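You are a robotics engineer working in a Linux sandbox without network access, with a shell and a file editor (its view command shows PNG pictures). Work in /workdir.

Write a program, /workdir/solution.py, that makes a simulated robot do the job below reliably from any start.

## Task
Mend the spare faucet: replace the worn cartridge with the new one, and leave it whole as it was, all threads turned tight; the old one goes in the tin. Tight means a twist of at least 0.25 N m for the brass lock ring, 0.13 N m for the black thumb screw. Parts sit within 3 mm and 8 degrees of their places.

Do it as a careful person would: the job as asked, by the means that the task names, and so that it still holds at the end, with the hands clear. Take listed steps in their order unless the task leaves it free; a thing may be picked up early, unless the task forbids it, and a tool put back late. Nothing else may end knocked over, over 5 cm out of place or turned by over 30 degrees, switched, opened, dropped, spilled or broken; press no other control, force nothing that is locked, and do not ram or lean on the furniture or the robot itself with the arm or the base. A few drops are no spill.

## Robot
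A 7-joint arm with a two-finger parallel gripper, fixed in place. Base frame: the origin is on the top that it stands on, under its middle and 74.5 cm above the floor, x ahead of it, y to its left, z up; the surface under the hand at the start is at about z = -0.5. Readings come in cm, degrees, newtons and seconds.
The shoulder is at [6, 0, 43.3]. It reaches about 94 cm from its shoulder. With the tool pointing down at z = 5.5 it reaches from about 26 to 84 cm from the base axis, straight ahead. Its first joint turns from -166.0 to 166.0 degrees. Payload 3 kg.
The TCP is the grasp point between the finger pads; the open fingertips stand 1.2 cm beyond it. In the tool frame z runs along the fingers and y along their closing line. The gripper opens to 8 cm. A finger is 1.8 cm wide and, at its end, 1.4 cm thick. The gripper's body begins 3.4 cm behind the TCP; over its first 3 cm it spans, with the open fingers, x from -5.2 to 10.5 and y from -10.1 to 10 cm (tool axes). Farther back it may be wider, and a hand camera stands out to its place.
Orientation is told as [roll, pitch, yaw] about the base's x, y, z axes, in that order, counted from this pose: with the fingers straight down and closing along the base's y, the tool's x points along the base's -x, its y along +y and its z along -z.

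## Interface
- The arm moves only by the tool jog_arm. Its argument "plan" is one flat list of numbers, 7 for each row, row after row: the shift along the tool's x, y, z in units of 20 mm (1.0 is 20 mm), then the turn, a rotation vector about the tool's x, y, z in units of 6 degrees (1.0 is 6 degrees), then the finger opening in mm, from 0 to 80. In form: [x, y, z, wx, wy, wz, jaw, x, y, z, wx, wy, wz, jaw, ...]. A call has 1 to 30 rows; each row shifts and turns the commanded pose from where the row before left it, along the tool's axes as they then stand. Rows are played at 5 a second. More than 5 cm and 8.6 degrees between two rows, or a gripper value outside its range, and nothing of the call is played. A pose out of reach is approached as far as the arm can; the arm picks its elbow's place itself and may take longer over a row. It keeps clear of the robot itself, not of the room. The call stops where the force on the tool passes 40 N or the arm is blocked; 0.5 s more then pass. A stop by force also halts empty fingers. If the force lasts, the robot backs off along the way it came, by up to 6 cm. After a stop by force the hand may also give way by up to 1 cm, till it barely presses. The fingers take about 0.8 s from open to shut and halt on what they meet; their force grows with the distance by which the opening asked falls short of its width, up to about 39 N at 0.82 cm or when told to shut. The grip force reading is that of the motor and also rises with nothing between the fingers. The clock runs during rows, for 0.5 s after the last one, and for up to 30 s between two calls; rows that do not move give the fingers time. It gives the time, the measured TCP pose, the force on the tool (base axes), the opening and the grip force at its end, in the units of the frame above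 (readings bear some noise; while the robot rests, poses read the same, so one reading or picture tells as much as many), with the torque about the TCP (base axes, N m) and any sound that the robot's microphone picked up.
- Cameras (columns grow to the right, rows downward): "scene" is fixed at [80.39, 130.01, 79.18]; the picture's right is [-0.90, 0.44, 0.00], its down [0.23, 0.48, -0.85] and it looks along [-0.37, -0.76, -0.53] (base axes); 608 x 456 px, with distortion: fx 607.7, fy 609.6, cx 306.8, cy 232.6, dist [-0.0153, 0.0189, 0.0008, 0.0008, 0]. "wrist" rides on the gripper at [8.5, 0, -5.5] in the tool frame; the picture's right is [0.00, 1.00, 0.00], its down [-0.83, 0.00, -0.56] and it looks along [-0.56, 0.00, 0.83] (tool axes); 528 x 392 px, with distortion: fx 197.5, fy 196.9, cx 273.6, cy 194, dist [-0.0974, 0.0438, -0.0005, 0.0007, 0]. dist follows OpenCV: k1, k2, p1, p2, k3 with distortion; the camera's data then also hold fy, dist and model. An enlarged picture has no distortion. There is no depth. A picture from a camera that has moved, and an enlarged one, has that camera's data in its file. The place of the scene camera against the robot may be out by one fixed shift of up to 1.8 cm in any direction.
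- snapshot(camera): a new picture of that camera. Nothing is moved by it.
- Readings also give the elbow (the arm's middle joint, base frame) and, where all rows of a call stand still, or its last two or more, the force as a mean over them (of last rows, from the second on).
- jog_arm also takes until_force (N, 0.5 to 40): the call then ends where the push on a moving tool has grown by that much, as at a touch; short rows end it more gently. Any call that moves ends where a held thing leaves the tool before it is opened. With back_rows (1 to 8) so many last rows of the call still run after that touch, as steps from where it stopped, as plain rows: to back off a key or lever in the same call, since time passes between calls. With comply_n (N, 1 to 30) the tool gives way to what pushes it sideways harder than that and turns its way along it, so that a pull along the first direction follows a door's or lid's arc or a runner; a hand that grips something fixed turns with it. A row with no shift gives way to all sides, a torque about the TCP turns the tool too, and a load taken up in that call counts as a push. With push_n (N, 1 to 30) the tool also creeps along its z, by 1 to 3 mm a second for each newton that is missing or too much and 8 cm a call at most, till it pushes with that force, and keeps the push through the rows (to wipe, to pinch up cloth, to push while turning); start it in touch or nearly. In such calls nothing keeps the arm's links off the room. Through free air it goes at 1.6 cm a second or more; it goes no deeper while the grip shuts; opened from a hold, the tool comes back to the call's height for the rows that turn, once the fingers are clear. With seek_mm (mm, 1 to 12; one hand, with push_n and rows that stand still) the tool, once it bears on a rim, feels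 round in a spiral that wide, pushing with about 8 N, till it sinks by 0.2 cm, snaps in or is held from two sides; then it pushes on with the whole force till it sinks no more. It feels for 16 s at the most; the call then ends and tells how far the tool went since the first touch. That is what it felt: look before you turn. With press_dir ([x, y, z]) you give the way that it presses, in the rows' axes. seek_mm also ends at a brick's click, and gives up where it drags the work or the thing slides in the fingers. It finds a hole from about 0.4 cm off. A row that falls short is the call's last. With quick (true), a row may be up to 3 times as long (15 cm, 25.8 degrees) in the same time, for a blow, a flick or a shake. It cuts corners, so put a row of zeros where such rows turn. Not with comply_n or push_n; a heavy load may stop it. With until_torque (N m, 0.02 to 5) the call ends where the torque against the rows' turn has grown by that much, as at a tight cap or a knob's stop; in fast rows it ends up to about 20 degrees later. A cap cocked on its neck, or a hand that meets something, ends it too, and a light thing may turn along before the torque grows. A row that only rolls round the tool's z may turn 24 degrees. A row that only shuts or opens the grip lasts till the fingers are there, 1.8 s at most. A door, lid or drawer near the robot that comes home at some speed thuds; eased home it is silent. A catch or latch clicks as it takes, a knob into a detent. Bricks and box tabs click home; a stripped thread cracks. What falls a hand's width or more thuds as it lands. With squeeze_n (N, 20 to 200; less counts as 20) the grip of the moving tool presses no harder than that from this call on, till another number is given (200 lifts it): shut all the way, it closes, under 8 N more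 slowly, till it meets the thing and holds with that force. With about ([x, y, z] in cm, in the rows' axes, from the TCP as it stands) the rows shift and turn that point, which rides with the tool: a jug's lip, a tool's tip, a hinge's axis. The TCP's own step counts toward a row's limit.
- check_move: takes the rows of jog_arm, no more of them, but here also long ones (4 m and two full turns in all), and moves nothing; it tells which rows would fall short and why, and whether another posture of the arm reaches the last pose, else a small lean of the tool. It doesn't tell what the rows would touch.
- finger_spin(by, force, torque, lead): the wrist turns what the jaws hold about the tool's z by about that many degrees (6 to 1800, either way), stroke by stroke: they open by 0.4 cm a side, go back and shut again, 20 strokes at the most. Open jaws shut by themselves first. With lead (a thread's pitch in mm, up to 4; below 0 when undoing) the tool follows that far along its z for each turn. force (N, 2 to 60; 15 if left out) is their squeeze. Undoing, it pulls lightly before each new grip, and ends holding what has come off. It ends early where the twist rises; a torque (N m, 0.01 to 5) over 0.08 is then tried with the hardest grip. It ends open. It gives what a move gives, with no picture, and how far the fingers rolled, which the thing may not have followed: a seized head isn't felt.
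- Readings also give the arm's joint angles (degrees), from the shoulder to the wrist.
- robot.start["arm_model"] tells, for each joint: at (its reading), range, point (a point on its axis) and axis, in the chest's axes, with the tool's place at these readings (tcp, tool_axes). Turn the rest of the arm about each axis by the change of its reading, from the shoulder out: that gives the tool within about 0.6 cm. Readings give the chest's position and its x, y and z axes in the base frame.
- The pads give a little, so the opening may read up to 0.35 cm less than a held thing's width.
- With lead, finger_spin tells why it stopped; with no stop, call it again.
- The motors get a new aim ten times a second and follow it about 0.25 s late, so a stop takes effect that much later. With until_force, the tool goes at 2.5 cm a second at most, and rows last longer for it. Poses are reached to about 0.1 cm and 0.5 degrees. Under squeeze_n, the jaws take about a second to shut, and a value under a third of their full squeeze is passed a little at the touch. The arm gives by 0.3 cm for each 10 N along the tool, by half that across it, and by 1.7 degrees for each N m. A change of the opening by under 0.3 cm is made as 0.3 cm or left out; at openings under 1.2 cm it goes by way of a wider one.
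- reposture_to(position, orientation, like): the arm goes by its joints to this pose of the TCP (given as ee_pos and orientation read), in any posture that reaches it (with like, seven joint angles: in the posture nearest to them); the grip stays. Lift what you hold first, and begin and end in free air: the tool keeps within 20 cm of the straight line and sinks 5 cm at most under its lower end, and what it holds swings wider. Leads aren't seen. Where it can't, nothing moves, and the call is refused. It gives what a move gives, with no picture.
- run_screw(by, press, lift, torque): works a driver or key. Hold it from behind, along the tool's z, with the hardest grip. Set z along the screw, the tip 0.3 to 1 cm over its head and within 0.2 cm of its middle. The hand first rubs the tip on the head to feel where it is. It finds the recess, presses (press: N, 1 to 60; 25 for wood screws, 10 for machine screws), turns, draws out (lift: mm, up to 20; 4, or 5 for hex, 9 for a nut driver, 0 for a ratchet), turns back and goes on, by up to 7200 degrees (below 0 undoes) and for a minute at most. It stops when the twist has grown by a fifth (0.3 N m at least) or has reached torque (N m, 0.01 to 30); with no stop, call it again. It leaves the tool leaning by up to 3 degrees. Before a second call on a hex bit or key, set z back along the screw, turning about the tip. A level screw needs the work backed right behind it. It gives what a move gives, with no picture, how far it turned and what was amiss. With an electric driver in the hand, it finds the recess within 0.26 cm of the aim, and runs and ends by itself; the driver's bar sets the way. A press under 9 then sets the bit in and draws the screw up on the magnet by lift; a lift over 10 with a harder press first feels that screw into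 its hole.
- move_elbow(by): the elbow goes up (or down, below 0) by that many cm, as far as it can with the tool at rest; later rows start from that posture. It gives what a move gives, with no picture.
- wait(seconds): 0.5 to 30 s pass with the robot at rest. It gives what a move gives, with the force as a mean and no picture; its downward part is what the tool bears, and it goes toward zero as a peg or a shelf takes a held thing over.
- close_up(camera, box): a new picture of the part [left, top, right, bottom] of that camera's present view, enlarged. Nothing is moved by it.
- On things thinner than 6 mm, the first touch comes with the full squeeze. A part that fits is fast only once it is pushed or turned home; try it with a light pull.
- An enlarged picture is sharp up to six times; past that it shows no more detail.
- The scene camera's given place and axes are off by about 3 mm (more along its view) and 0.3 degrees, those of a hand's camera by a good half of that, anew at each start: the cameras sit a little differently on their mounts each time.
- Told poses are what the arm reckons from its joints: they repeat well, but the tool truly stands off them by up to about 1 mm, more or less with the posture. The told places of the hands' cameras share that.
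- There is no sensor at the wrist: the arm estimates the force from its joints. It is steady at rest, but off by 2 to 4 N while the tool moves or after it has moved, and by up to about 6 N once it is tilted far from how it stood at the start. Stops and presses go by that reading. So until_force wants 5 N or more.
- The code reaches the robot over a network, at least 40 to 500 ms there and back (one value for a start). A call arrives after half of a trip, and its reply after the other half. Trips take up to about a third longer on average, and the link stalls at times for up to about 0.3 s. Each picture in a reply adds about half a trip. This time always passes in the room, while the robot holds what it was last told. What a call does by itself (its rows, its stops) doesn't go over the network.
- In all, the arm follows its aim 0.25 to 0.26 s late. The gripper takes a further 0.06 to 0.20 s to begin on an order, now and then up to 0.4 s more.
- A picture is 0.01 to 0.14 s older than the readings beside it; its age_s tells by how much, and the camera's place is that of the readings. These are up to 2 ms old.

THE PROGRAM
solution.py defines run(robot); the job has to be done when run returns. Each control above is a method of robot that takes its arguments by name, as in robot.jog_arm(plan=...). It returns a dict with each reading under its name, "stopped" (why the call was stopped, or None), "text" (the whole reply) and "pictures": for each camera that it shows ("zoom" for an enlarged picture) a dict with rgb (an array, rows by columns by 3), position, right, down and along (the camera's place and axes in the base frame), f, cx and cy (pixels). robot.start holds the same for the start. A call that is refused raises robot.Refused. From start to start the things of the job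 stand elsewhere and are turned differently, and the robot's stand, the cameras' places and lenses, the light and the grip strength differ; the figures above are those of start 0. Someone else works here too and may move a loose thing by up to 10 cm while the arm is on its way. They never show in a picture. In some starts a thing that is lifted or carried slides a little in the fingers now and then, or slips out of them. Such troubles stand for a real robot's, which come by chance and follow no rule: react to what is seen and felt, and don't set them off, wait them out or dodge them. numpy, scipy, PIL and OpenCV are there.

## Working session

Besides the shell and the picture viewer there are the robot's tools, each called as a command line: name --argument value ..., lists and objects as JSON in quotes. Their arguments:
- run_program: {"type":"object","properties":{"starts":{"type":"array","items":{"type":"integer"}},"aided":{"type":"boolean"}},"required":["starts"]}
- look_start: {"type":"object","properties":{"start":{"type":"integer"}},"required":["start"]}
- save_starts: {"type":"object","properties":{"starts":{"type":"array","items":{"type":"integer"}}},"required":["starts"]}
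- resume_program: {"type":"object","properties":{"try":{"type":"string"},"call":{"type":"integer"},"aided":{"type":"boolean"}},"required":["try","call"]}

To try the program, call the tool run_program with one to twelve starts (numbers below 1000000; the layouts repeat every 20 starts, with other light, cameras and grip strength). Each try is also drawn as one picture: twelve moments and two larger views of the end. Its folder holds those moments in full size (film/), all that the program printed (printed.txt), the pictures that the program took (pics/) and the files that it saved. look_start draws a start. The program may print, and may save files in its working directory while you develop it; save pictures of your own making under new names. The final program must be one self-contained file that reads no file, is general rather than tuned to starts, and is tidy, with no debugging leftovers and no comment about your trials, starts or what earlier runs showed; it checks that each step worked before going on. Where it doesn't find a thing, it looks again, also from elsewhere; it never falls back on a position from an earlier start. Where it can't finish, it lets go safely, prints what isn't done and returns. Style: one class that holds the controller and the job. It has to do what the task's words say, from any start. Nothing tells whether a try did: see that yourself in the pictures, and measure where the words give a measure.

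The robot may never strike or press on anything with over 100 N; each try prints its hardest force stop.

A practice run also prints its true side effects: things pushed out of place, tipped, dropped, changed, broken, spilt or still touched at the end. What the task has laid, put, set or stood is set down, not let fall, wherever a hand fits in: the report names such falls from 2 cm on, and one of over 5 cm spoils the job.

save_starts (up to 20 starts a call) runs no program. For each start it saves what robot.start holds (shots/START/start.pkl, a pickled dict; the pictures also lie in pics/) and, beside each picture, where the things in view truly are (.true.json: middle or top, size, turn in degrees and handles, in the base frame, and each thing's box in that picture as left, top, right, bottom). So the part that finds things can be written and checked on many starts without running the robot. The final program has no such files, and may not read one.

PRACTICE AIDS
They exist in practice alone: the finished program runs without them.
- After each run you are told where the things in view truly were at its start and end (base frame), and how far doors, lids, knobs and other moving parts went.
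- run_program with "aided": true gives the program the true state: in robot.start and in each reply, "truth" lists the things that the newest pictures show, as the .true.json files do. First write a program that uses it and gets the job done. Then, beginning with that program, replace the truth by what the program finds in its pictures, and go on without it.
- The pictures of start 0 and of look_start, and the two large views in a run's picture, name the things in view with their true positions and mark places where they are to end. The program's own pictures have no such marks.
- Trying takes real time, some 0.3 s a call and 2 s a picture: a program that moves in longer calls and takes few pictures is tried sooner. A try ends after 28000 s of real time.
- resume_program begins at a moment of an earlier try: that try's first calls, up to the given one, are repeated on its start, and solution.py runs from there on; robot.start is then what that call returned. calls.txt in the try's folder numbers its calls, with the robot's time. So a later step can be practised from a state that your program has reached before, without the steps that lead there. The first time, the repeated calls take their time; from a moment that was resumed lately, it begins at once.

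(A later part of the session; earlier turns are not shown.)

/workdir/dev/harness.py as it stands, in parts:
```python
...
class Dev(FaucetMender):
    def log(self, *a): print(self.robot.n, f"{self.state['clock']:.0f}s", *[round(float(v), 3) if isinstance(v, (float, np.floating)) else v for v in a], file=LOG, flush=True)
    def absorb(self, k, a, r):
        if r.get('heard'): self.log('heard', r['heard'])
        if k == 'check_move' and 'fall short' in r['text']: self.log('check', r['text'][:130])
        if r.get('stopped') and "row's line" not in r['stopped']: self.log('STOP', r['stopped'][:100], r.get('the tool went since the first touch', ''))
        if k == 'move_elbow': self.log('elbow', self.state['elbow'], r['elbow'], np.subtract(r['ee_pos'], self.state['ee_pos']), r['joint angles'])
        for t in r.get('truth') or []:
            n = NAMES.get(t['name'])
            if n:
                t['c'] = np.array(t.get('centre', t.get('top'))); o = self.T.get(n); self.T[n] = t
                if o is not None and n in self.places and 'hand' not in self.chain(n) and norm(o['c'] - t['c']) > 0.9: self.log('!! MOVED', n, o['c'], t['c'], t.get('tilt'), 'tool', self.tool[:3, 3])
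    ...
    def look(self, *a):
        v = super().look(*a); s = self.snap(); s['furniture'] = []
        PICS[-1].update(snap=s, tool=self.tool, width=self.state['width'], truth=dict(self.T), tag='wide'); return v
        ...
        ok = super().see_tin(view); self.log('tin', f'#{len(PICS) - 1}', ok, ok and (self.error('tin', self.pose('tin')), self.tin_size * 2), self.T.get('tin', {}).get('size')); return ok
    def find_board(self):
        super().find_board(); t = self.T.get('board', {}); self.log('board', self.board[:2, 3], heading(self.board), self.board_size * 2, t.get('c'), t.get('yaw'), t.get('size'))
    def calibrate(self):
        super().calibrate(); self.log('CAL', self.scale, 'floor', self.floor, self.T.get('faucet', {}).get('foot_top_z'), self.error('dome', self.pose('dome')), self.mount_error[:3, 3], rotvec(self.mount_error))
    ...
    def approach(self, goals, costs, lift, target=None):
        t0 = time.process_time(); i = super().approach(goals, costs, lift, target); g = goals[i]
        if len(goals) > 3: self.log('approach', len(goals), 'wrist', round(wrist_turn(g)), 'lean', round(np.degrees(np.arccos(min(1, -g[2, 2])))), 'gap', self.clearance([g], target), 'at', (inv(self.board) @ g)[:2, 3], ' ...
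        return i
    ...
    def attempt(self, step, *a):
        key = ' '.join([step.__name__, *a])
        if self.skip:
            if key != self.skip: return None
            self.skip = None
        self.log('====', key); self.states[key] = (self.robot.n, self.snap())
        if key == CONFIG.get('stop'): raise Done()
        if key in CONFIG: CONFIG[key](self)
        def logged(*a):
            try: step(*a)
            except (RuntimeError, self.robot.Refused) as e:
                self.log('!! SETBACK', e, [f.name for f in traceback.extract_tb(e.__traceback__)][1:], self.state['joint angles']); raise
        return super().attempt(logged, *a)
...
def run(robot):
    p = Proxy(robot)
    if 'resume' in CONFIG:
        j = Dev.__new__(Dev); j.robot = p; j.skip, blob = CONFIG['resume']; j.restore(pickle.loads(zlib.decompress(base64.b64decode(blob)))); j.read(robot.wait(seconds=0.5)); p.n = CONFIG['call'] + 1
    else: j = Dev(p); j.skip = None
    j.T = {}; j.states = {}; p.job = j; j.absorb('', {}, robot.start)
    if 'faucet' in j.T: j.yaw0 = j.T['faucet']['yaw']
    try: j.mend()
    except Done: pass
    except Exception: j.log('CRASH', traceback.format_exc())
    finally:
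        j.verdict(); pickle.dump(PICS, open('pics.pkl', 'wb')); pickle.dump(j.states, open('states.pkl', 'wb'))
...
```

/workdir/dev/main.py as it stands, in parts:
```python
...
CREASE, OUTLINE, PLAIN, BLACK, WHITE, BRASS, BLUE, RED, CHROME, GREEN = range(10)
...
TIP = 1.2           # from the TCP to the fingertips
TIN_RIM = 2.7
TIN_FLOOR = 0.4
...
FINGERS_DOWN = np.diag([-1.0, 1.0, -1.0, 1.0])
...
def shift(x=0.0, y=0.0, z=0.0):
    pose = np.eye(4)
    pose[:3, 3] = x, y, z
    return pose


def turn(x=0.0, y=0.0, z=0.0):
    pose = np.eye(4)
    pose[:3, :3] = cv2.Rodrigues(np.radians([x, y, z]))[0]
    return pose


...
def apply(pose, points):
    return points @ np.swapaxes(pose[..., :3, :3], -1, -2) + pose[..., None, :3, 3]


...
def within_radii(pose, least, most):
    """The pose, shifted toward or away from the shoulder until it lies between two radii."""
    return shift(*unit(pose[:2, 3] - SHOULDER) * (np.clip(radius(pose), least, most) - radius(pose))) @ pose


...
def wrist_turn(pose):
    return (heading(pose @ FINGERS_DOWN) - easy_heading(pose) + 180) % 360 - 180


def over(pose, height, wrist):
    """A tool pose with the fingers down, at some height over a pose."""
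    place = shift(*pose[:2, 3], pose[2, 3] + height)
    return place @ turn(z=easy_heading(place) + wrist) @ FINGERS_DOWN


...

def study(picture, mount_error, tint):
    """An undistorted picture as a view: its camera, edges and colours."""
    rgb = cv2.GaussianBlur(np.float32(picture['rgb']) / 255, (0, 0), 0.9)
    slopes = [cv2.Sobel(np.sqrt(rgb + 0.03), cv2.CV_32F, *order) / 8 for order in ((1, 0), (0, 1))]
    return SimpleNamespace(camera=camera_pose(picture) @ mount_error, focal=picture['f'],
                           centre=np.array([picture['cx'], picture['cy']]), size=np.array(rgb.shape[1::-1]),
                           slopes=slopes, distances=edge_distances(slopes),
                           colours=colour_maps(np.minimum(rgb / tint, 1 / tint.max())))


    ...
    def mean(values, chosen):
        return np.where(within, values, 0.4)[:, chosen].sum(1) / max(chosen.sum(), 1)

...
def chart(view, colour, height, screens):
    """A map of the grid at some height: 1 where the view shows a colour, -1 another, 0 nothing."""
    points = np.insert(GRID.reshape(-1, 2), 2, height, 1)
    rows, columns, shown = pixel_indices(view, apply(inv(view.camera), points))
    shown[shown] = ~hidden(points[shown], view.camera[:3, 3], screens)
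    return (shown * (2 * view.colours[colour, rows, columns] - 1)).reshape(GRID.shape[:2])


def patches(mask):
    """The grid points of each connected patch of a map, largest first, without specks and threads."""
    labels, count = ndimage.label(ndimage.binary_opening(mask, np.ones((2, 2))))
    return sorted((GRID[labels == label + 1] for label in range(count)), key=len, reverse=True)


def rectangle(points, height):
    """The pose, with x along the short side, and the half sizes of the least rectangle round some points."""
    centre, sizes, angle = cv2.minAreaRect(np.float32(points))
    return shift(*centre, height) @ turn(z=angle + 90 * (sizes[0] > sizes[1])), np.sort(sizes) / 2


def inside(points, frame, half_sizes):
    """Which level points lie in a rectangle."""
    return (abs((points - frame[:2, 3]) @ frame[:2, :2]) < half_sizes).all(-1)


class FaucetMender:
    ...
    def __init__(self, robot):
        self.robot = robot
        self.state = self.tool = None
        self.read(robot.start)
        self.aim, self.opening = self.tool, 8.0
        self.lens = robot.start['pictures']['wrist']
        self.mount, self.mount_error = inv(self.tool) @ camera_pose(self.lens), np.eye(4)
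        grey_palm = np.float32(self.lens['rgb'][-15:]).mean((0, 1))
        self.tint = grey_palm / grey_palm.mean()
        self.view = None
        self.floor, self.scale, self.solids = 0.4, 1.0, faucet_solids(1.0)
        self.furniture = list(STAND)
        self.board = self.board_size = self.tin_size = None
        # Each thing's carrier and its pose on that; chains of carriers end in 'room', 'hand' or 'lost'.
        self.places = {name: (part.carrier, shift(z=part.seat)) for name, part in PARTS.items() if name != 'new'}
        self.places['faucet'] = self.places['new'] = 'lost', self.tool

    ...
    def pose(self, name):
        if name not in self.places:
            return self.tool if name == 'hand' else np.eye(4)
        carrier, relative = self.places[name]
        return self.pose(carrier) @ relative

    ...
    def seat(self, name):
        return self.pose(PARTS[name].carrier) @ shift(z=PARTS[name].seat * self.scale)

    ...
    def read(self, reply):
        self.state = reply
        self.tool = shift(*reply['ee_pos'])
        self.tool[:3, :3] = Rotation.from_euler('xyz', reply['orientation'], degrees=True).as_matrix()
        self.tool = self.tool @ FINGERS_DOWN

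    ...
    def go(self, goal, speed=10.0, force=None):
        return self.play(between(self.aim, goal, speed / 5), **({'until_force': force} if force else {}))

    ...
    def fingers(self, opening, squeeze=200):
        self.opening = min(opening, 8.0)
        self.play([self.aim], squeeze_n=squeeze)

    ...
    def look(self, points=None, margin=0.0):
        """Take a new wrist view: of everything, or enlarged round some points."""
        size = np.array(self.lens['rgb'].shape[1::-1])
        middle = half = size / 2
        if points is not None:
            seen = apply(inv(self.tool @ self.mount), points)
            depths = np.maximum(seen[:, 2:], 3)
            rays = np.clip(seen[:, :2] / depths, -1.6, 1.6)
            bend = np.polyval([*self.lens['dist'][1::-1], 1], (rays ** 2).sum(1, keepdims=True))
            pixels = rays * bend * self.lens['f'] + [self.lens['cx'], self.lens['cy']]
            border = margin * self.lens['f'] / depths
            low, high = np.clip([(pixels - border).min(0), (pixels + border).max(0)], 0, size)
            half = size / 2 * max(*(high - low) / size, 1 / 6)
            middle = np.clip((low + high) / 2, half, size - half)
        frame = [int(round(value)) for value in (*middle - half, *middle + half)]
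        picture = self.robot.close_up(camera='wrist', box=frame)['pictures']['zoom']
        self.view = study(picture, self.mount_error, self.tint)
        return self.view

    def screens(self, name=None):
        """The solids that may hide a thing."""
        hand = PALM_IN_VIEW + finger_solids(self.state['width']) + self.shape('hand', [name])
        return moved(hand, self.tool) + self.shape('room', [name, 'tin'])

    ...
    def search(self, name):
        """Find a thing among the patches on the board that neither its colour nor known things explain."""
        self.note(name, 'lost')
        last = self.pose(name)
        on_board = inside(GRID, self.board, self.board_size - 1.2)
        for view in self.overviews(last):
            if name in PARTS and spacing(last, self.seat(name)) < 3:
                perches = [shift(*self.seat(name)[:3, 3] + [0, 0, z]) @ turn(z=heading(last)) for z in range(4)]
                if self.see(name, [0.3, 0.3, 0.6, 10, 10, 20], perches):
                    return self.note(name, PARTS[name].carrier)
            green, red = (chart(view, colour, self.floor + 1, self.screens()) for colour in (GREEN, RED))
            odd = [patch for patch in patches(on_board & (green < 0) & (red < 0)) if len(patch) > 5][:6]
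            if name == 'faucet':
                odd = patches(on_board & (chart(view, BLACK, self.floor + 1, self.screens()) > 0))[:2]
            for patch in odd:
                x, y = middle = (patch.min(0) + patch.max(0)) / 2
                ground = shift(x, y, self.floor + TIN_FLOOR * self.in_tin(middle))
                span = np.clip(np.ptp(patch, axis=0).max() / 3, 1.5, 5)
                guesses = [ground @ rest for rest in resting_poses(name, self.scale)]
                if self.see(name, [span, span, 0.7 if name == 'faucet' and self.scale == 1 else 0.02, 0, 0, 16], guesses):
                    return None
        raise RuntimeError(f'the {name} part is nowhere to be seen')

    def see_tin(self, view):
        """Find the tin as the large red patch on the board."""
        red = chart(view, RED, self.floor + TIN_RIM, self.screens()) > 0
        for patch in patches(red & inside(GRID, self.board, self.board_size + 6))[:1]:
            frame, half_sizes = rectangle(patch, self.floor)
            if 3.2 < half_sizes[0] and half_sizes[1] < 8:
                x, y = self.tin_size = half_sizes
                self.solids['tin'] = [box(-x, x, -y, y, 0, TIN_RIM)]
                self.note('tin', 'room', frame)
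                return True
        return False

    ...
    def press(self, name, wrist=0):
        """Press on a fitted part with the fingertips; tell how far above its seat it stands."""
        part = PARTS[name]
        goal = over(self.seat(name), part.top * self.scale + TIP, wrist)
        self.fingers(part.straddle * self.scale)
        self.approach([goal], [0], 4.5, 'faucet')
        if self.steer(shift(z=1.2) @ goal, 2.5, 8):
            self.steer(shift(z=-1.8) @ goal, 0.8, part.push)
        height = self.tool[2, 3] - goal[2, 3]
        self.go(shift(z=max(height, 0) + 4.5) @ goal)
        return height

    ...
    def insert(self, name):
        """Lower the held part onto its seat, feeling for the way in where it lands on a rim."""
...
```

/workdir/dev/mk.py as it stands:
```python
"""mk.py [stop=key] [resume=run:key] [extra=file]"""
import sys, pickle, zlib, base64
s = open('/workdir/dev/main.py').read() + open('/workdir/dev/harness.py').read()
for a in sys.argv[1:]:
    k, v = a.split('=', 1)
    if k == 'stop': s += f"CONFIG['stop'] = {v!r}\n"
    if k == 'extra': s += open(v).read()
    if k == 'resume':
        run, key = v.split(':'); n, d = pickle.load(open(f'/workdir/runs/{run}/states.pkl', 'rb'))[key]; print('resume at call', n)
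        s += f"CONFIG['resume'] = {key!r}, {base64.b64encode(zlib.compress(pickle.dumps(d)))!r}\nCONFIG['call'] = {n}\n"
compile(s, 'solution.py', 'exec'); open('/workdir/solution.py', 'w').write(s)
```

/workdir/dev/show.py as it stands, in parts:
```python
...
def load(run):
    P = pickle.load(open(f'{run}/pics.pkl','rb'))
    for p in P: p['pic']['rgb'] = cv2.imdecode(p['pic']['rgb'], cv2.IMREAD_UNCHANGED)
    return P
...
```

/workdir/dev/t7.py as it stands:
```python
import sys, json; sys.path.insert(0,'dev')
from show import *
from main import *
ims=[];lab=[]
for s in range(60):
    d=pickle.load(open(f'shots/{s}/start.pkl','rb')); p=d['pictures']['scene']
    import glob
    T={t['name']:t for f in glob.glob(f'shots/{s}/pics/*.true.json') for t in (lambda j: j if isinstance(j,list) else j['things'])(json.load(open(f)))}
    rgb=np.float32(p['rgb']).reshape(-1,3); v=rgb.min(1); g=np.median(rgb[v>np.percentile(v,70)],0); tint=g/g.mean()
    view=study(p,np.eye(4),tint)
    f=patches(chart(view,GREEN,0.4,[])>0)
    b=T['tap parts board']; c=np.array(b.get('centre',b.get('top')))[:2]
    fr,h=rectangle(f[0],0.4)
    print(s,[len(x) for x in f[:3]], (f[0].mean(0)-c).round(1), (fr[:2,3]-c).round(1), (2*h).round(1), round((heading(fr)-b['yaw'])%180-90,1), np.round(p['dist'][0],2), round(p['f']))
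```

View /workdir/m1.png

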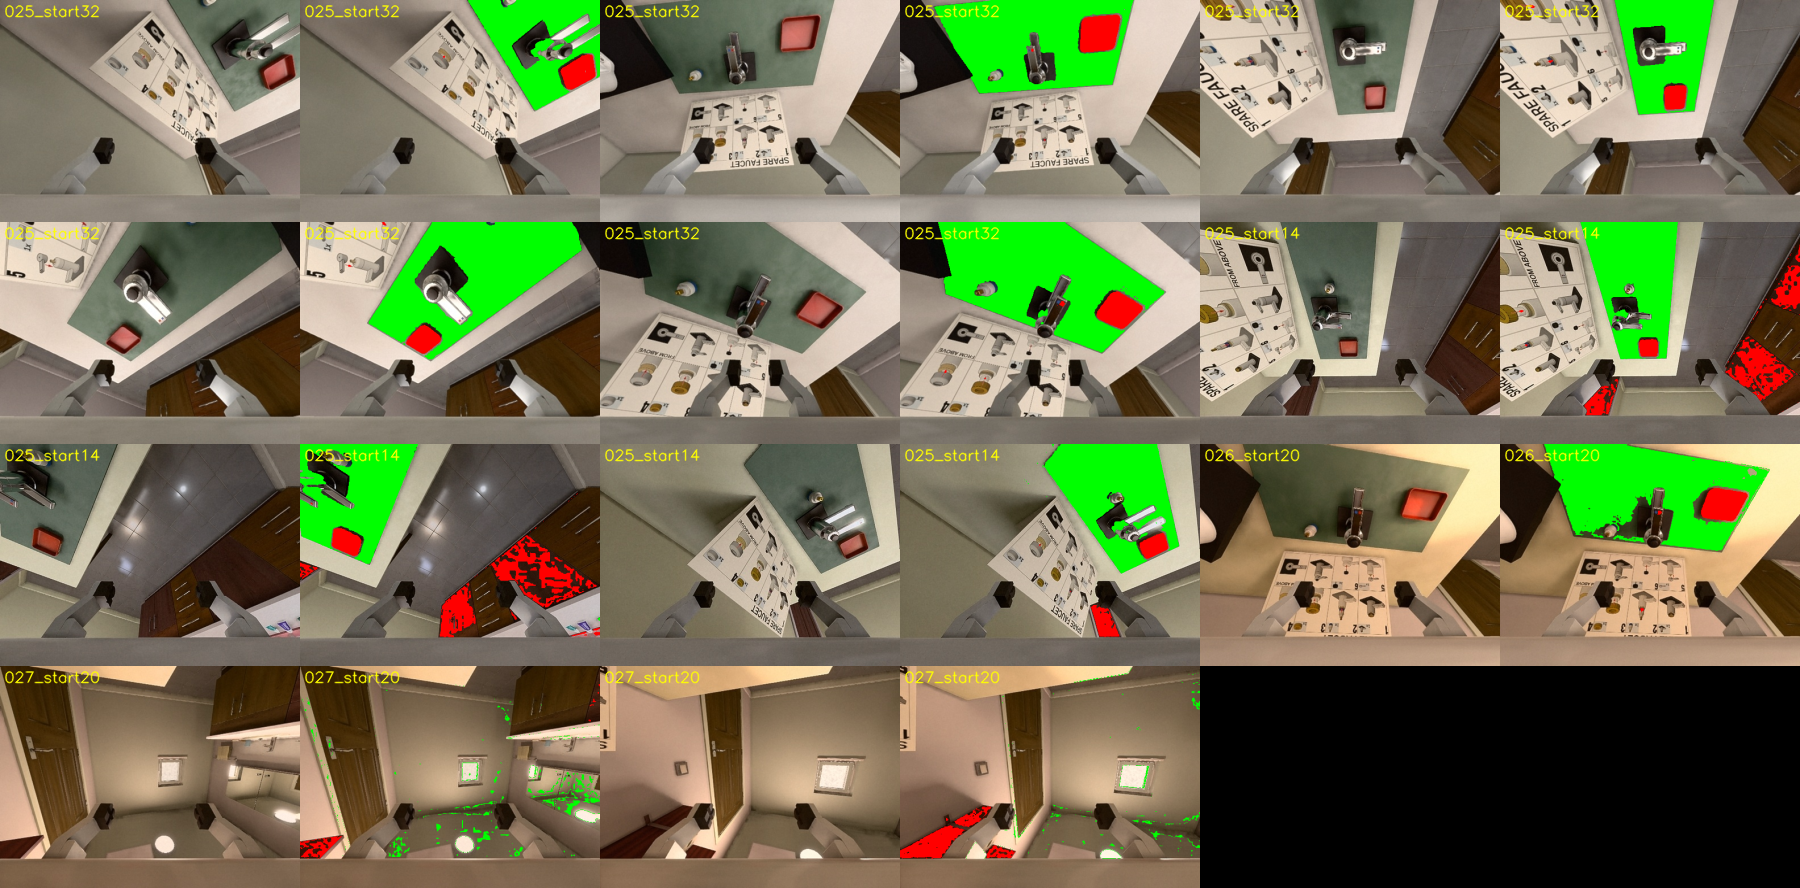

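```bash
cd /workdir && sed -i "s/b=T\['tap parts board'\]; c=.*/b=T['spare faucet']; a=np.radians(b['yaw']-90); c=np.array(b.get('centre',b.get('top')))[:2]+2.2*np.array([np.cos(a),np.sin(a)])/" dev/t7.py && python3 dev/t7.py
python3 - <<'E'
import sys; sys.path.insert(0,'/workdir/dev')
from show import *
from main import *
P=load('/workdir/runs/026_start20')
g=np.float32(P[0]['pic']['rgb'][-15:]).mean((0,1)); tint=g/g.mean(); print(tint)
rgb=cv2.GaussianBlur(np.float32(P[0]['pic']['rgb'])/255,(0,0),2)/tint
h=cv2.cvtColor(rgb,cv2.COLOR_RGB2HSV)
for x,y in ((225,140),(215,165),(150,80),(330,100),(470,50),(270,165),(250,140)): print(x,y,h[y,x],rgb[y,x])
E
```

```text
0 [5716] [-1.9 -2.1] [-0.9 -2.6] [29.1 63.3] 0.1 -0.02 608
1 [6255, 20] [-0.6 -1.5] [ 0.2 -0.8] [30.1 63.7] 0.3 -0.02 548
[1.184697   0.9870439  0.82825893]
225 140 [91.72437     0.3484946   0.22777821] [0.18580718 0.22777821 0.1483987 ]
215 165 [96.08865     0.34342843  0.2649947 ] [0.21025623 0.2649947  0.17398795]
150 80 [103.52911      0.30702266   0.24882793] [0.1934039  0.24882793 0.17243208]
330 100 [111.11661      0.14791098   0.40730977] [0.35598394 0.40730977 0.34706417]
470 50 [103.630104     0.14477922   0.7311002 ] [0.6541308  0.7311002  0.62525207]
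270 165 [33.72895     0.21060832  0.26496893] [0.26496893 0.24053487 0.20916425]
250 140 [27.185228    0.9277615   0.05928634] [0.05928634 0.02920416 0.00428264]Traceback (most recent call last):
  File "/workdir/dev/t7.py", line 12, in <module>
    b=T['spare faucet']; a=np.radians(b['yaw']-90); c=np.array(b.get('centre',b.get('top')))[:2]+2.2*np.array([np.cos(a),np.sin(a)])
      ~^^^^^^^^^^^^^^^^
KeyError: 'spare faucet'
```

```bash
cd /workdir && ls shots/2 shots/2/pics shots/0/pics; cat shots/2/pics/*true.json | head -c 600; cat dev/lay.py | head -12
```

```text
shots/0/pics:
000_scene.json
000_scene.png
000_scene.true.json
000_wrist.json
000_wrist.png
000_wrist.true.json

shots/2:
pics
start.pkl

shots/2/pics:
000_scene.json
000_scene.png
000_scene.true.json
000_wrist.json
000_wrist.png
000_wrist.true.json
{"time_s": 0.0, "things": [{"name": "new cartridge", "centre": [51.4, 17.1, 3.8], "size": [3.2, 3.2, 6.8], "yaw": 82.0, "tilt": 0, "foot_top_z": [0.4, 7.2], "box": [430, 267, 453, 291]}, {"name": "tap lever", "centre": [54.6, 31.7, 13.1], "size": [3.5, 9.8, 2.6], "yaw": -141.0, "tilt": 0, "foot_top_z": [11.8, 14.5], "box": [332, 221, 385, 269]}, {"name": "chrome dome", "centre": [56.6, 29.2, 10.3], "size": [5.0, 5.0, 2.7], "yaw": -141.0, "tilt": 0, "foot_top_z": [9.0, 11.7], "box": [356, 224, 388, 257]}, {"name": "black thumb screw", "centre": [56.6, 29.2, 13.6], "size": [2.0, 2.0, 2.3], "yaw"import json,pickle,numpy as np
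from scipy.spatial.transform import Rotation as Rot
from scipy.optimize import least_squares
for i in range(20):
    T={}
    for c in ('scene','wrist'):
        for t in json.load(open(f'shots/{i}/pics/000_{c}.true.json'))['things']: T[t['name']]=t
    A=np.array(T['chrome dome']['centre'][:2]); u=T['scrap']['yaw']+180; a=np.radians(u); M=np.array([[np.cos(a),np.sin(a)],[-np.sin(a),np.cos(a)]])
    f=lambda p:np.round(M@(np.array(p[:2])-A),1)
    r=lambda p:round(float(np.hypot(p[0]-6,p[1])),1)
    C=T['new cartridge']['centre']
    print(i,'u',u,'az-u',round(np.degrees(np.arctan2(A[1],A[0]-6))-u),'rA',r(A),'cart',f(C),r(C),'plate gap',round(float(np.hypot(max(0,C[0]-14.5),max(0,C[1]-21))),1),'tin',f(T['scrap']['top']),r(T['scrap']['top']),'corner',f([14.5,21]),'board',f(T['tap parts board']['centre']) if 'tap parts board' in T else '', 'leaf',(f(T['tap leaflet']['centre']),T['tap leaflet']['size']) if 'tap leaflet' in T else '')
```

```bash
cd /workdir && sed -i "s/b=T\['spare faucet'\]/b=T['chrome dome']/; s/+2.2\*np/+5.3*np/" dev/t7.py && sed -i 's/(hue > 95) \& (hue < 185)/(hue > 85) \& (hue < 185)/' dev/main.py && python3 dev/t7.py
```

```text
0 [5735] [-2.  -2.1] [-1.  -2.7] [29.1 63.6] 0.1 -0.02 608
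1 [6263, 20] [-0.7 -1.5] [ 0.2 -0.8] [30.1 63.7] 0.3 -0.02 548
2 [6226] [-1.3 -1.7] [ 0.1 -0.8] [29.4 64. ] -0.6 -0.02 608
3 [5139, 4] [2.8 1.1] [1.1 0.6] [29.7 60.4] -0.3 -0.02 542
4 [5505, 110] [2.2 0.4] [ 1.2 -0.1] [29.6 61.6] -0.2 -0.02 608
5 [5855] [-1.6  0.1] [-0.2 -0. ] [28.9 60.7] -0.4 -0.02 515
6 [6350, 13] [-1.3 -0.9] [-0.3  0.1] [30.1 62.3] -0.3 -0.02 515
7 [5563, 141] [-1.3 -0.9] [-0.7 -1.3] [29.5 61.6] -0.4 -0.02 529
8 [6094, 24] [-2.  -1.8] [-0.5 -1.2] [29.9 62. ] 0.7 -0.02 511
9 [5502, 24] [-1.   0.3] [0.4 0.4] [27.6 59.8] -0.4 -0.02 466
10 [5010, 6] [1.4 3.7] [-0.5  1. ] [29.5 62.2] 0.4 -0.02 479
11 [4968, 17, 4] [-0.3  1.6] [0.1 0.3] [28.1 60.4] -0.3 -0.02 544
12 [5718, 4] [-0.9 -3.3] [ 0.1 -2.3] [29.4 60.6] -0.3 -0.02 608
13 [6361, 12, 4] [-2.5 -1.3] [-1.1 -0.8] [30.2 64.2] 0.3 -0.02 565
14 [5645, 125, 119] [-0.8 -0.9] [ 0.4 -1.1] [28.7 65.1] 0.7 -0.02 522
15 [4417, 24] [3.7 2.4] [2.3 1.9] [28.8 59.3] 0.7 -0.02 595
16 [5748] [-0.2 -0.1] [-0.6  0.3] [29.8 61.6] -0.1 -0.02 388
17 [5383, 16] [-0.7  1.1] [-0.8  0. ] [28.8 61.2] 0.7 -0.02 608
18 [5827] [-1.9 -0.8] [-1.2 -0.4] [29.3 61.4] 0.2 -0.02 589
19 [4892, 8, 6] [2.7 2.5] [ 1.  -0.5] [30.  60.8] -0.3 -0.02 608
20 [5666, 4] [-1.8 -0.5] [-0.6  0.1] [29.  61.7] -0.0 -0.02 571
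21 [5073] [2.4 3.1] [0.  1.2] [29.7 62.8] -0.1 -0.02 586
22 [5334, 109, 8] [3.8 0.5] [2.8 0. ] [29.4 60.2] -0.3 -0.02 608
23 [5935, 8, 6] [-1.5 -1. ] [-0.3 -0.6] [29.9 61.3] -0.0 -0.02 526
24 [6034] [-0.1 -1.2] [1.2 0.1] [29.6 61.3] -0.2 -0.02 608
25 [5720] [-1.5  0.7] [0.2 0.6] [28.7 60.6] -0.2 -0.02 443
26 [6238, 15] [-1.5 -0.5] [-0.5  0. ] [30.1 62.6] -0.4 -0.02 608
27 [5669, 24] [-0.9 -1.7] [ 0.4 -1. ] [28.8 59.5] -0.1 -0.02 469
28 [6050, 14] [-1.6 -0.8] [-0.6 -0.7] [30.1 62.5] 0.5 -0.02 497
29 [5382] [-1.3 -0.7] [-0.7 -0.6] [28.1 60.6] -0.3 -0.02 459
30 [6274, 18, 4] [-0.4 -1.6] [ 0.4 -0.7] [29.8 64.8] 0.7 -0.02 536
31 [4895, 22] [1.7 0.9] [0.6 0.7] [28. 60.] -0.3 -0.02 514
32 [5596] [-0.1 -1.6] [ 0.3 -1. ] [29.3 59.8] 0.1 -0.02 389
33 [6101, 50, 14] [-1.3 -1.2] [-0.2 -1.5] [29.8 64.2] -0.3 -0.02 544
34 [5913, 18] [-2.4 -2.3] [-0.7 -1.5] [28.3 64.7] 0.3 -0.02 482
35 [6074, 24, 4] [-1.2 -1.9] [ 0.4 -1.4] [28.7 63. ] 0.6 -0.02 500
36 [5990, 14] [-1.4 -0.3] [-0.6 -0.1] [29.6 61.8] -0.2 -0.02 608
37 [5682, 15] [-1.   0.1] [-0.  -0.1] [28.9 61.3] 0.4 -0.02 508
38 [6046] [-1.4  0.6] [0.2 0.7] [29.3 61.6] -0.5 -0.02 607
39 [5919] [-1.7 -0.3] [-0.2  0.7] [29.8 59.8] -0.2 -0.02 608
40 [3614, 263, 108] [8.3 5.8] [4.2 3. ] [28.8 51. ] -0.2 -0.02 506
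41 [3972, 78, 53] [4.6 8.6] [1.9 3.8] [29.9 55.1] -0.2 -0.02 608
42 [6268, 14] [-1.4 -1.7] [ 0.1 -0.9] [29.3 64. ] -0.3 -0.02 511
43 [5811, 4] [-2.1 -1. ] [-0.4  0.2] [29.4 60.3] 0.2 -0.02 425
44 [5969, 6] [-1.1 -2.2] [-0.1 -1.5] [29.7 61.9] -0.3 -0.02 471
45 [4923, 8] [1.2 0.6] [-1.  -1.1] [28.9 60.9] -0.2 -0.02 497
46 [5265] [0.2 2.6] [-0.4 -0.3] [30.1 62.5] -0.5 -0.02 461
47 [5466, 83, 17] [-0.7 -1. ] [ 0.4 -0.8] [28.8 59.7] -0.1 -0.02 503
48 [6131] [-0.7 -1.1] [ 0.6 -0.3] [29.6 61.8] 0.6 -0.02 481
49 [5665] [-1.7 -0.3] [-0.  -0.2] [28.  60.3] -0.1 -0.02 583
50 [6177, 10] [-0. -1.] [ 0.9 -0.2] [29.8 64.9] 0.7 -0.02 507
51 [5573] [-1.9 -0.7] [-0.3  0.1] [28.2 60.1] -0.3 -0.02 501
52 [5621, 133, 20] [ 0.2 -1.4] [ 1.3 -1. ] [29.6 60.7] 0.0 -0.02 548
53 [6057] [-2.5 -0.9] [-1.1 -0.6] [29.6 63.3] -0.4 -0.02 554
54 [6111, 8, 4] [-2.4 -1.3] [-0.8 -0.3] [28.5 64.4] 0.4 -0.02 447
55 [6116, 7] [-1.6 -1.9] [-0.  -1.3] [28.8 62.9] 0.8 -0.02 500
56 [5964, 15] [-1.4 -0.7] [-0.8 -0.8] [29.8 62.6] 0.2 -0.02 531
57 [5832, 4, 4] [-1.4 -0. ] [-0.   0.7] [28.6 60.9] 0.4 -0.02 510
58 [5813, 21] [-2.4  0.9] [0.5 1. ] [29.6 62.2] -0.4 -0.02 495
59 [5988, 4] [-1.6 -2.2] [-0.3 -1.4] [29.9 60.3] -0.3 -0.02 518
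```

```bash
cd /workdir && grep -l finger_spin dev/*.py runs/*/calls.txt | head; grep -h -i "spin\|fingers rolled" runs/00*/printed.txt | cut -c1-400 | head -20
python3 - <<'E'
import re
s=open('dev/main.py').read()
def rep(a,b):
    global s
    assert s.count(a)==1,(s.count(a),a); s=s.replace(a,b)
rep('''        grey_palm = np.float32(self.lens['rgb'][-15:]).mean((0, 1))
        self.tint = grey_palm / grey_palm.mean()
        self.view = None
''','''        self.tint = self.view = None
''')
rep('''def study(picture, mount_error, tint):
''','''def tint_of(grey_pixels):
    grey = np.median(grey_pixels.reshape(-1, 3), 0) + 1
    return grey / grey.mean()


def study(picture, mount_error, tint):
''')
rep('''        self.view = study(picture, self.mount_error, self.tint)
''','''        if points is None:
            self.tints.append(tint_of(picture['rgb'][-15:]))
        self.view = study(picture, self.mount_error, np.float32(np.median(self.tints, 0)))
''')
rep("self.tint = self.view = None","self.view, self.tints = None, []")
rep("grey = np.median(grey_pixels.reshape(-1, 3), 0) + 1","grey = np.median(np.float32(grey_pixels).reshape(-1, 3), 0) + 1")
rep("np.float32(np.median(self.tints, 0))","np.median(self.tints, 0)")
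rep('''        """Take a new wrist view: of everything, or enlarged round some points."""''','''        """Take a new wrist view, enlarged round some points or whole; the grey palm in it gives the light's tint."""''')
a=s.index("    def find_board(self):"); b=s.index("    def calibrate(self):")
s=s[:a]+'''    def first_views(self):
        """The scene camera's view, then the wrist camera's as the hand turns on the spot."""
        picture = self.robot.snapshot(camera='scene')['pictures']['scene']
        paleness = picture['rgb'].min(-1)
        yield study(picture, np.eye(4), tint_of(picture['rgb'][paleness >= np.percentile(paleness, 70)]))
        for wrist in (-45, -135, 45, 135):
            self.go(over(self.aim, 0, wrist))
            yield self.look()

    def find_board(self):
        """Find the green board, go to it level, as there may be shelves overhead, and chart it from above."""
        for view in self.first_views():
            found = patches(chart(view, GREEN, self.floor, self.screens()) > 0)
            if found and len(found[0]) > 1500:
                break
        else:
            raise RuntimeError('the board is nowhere to be seen')
        middle = within_radii(shift(*found[0].mean(0)), 42, 65)
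        self.go(over(middle, max(self.aim[2, 3], 33), -90))
        votes = 0
        for wrist in (-135, -45, 45, 135):
            self.go(over(middle, 38, wrist))
            votes += chart(self.look(), GREEN, self.floor, self.screens())
        self.board, self.board_size = rectangle(np.vstack([*patches(votes > 0), found[0]][:1]), self.floor)

'''+s[b:]
rep("rectangle(np.vstack([*patches(votes > 0), found[0]][:1]), self.floor)","rectangle((patches(votes > 0) or found)[0], self.floor)")
rep('''        red = chart(view, RED, self.floor + TIN_RIM, self.screens()) > 0
        for patch in patches(red & inside(''','''        rim, foot = (chart(view, RED, self.floor + height, self.screens()) for height in (TIN_RIM, TIN_FLOOR))
        for patch in patches((rim > 0) & (foot >= 0) & inside(''')
rep('''            odd = [patch for patch in patches(on_board & (green < 0) & (red < 0)) if len(patch) > 5][:6]
''','''            odd = patches(on_board & (green < 0) & ~ndimage.binary_dilation(red > 0, np.ones((3, 3))))
            odd = [patch for patch in odd if len(patch) > 5][:6]
''')
rep('''        goal = over(self.seat(name), part.top * self.scale + TIP, wrist)
        self.fingers(part.straddle * self.scale)
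        self.approach([goal], [0], 4.5, 'faucet')
''','''        goals = [self.seat(name) @ turn(z=yaw) @ shift(z=part.top * self.scale + TIP) @ FINGERS_DOWN
                 for yaw in range(0, 360, part.grips)]
        self.fingers(part.straddle * self.scale)
        goal = goals[self.approach(goals, [abs(wrist_turn(goal) - wrist) / 10 for goal in goals], 4.5, 'faucet')]
''')
open('dev/main.py','w').write(s)
h=open('dev/harness.py').read()
h=h.replace("'tint',","'tints',")
h=h.replace("        if r.get('heard')","        if 'elbow' in r and self.board is not None: self.elbows.append(apply(inv(self.pose('faucet')), np.array([r['elbow']]))[0, 0])\n        if r.get('heard')")
h=h.replace("self.log('====', key);","self.log('====', key, 'elbow', self.elbows and np.array([min(self.elbows), max(self.elbows), self.elbows[-1]]).round()); self.elbows = [];")
h=h.replace("j.T = {};","j.T = {}; j.elbows = [];")
open('dev/harness.py','w').write(h)
E
python3 dev/mk.py
```

```text
dev/base.py
dev/e1.py
runs/003_start1/calls.txt
runs/004_start1/calls.txt
runs/005_start1/calls.txt
runs/006_start1/calls.txt
runs/007_start1/calls.txt
runs/008_start1/calls.txt
runs/009_start1/calls.txt
runs/010_start1/calls.txt
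spin | clock: 72.2 ; ee_pos: [24.25, 46.53, 15.36] ; orientation: [0.5, -0.5, -100.6] ; contact_force: [0.4, 0.8, -0.1] ; mean force: [0.33, 0.77, -0.04] ; moment: [-0.03, -0.03, 0.07] ; width: 3.23 ; grip_force: 0.1 ; joint angles: [22.9, 32.0, 40.8, 133.0, -45.6, 30.0, -158.7] ; fingers rolled: -720.0 ; strokes: 5 | pics []
dict_keys(['stopped', 'text', 'clock', 'ee_pos', 'orientation', 'contact_force', 'mean force', 'moment', 'width', 'grip_force', 'joint angles', 'elbow', 'chest position', 'chest axes', 'fingers rolled', 'strokes', 'truth', 'pictures'])
spin | clock: 130.2 ; ee_pos: [24.23, 46.5, 16.05] ; orientation: [0.9, 0.1, -100.5] ; contact_force: [-1.1, 1.0, -0.4] ; moment: [-0.03, -0.07, -0.15] ; width: 2.02 ; grip_force: 17.0 ; joint angles: [14.0, 35.8, 49.6, 132.7, -54.1, 34.4, -153.4] ; fingers rolled: -720.0 ; strokes: 5 ; stopped: it has come off its thread and is still held | pics []
dict_keys(['stopped', 'text', 'clock', 'ee_pos', 'orientation', 'contact_force', 'moment', 'width', 'grip_force', 'joint angles', 'elbow', 'chest position', 'chest axes', 'fingers rolled', 'strokes', 'truth', 'pictures'])
286 spin {'by': -360, 'lead': -1.5, 'force': 20} | p [24.21, 46.45, 10.73] o [0.4, 0.6, -121.6] F [0.1, 1.0, -1.0] M [-0.08, 0.13, -0.12] w 6.83 0.0 {'fingers rolled': -360.0, 'strokes': 3}
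323 spin {'by': -360, 'lead': -1.5, 'force': 20} | p [24.25, 46.54, 10.86] o [0.0, 0.7, -121.3] F [-0.5, 0.5, 0.7] M [-0.01, -0.06, -0.11] w 6.83 0.0 {'fingers rolled': -360.0, 'strokes': 3}
343 spin {'by': -360, 'lead': -1.5, 'force': 20} | p [24.22, 46.53, 11.39] o [0.2, 0.5, -61.2] F [0.6, -1.2, -2.4] M [0.2, 0.06, -0.21] w 4.5 16.9 {'stopped': 'it has come off its thread and is still held', 'fingers rolled': -240.0, 'strokes': 2}
```

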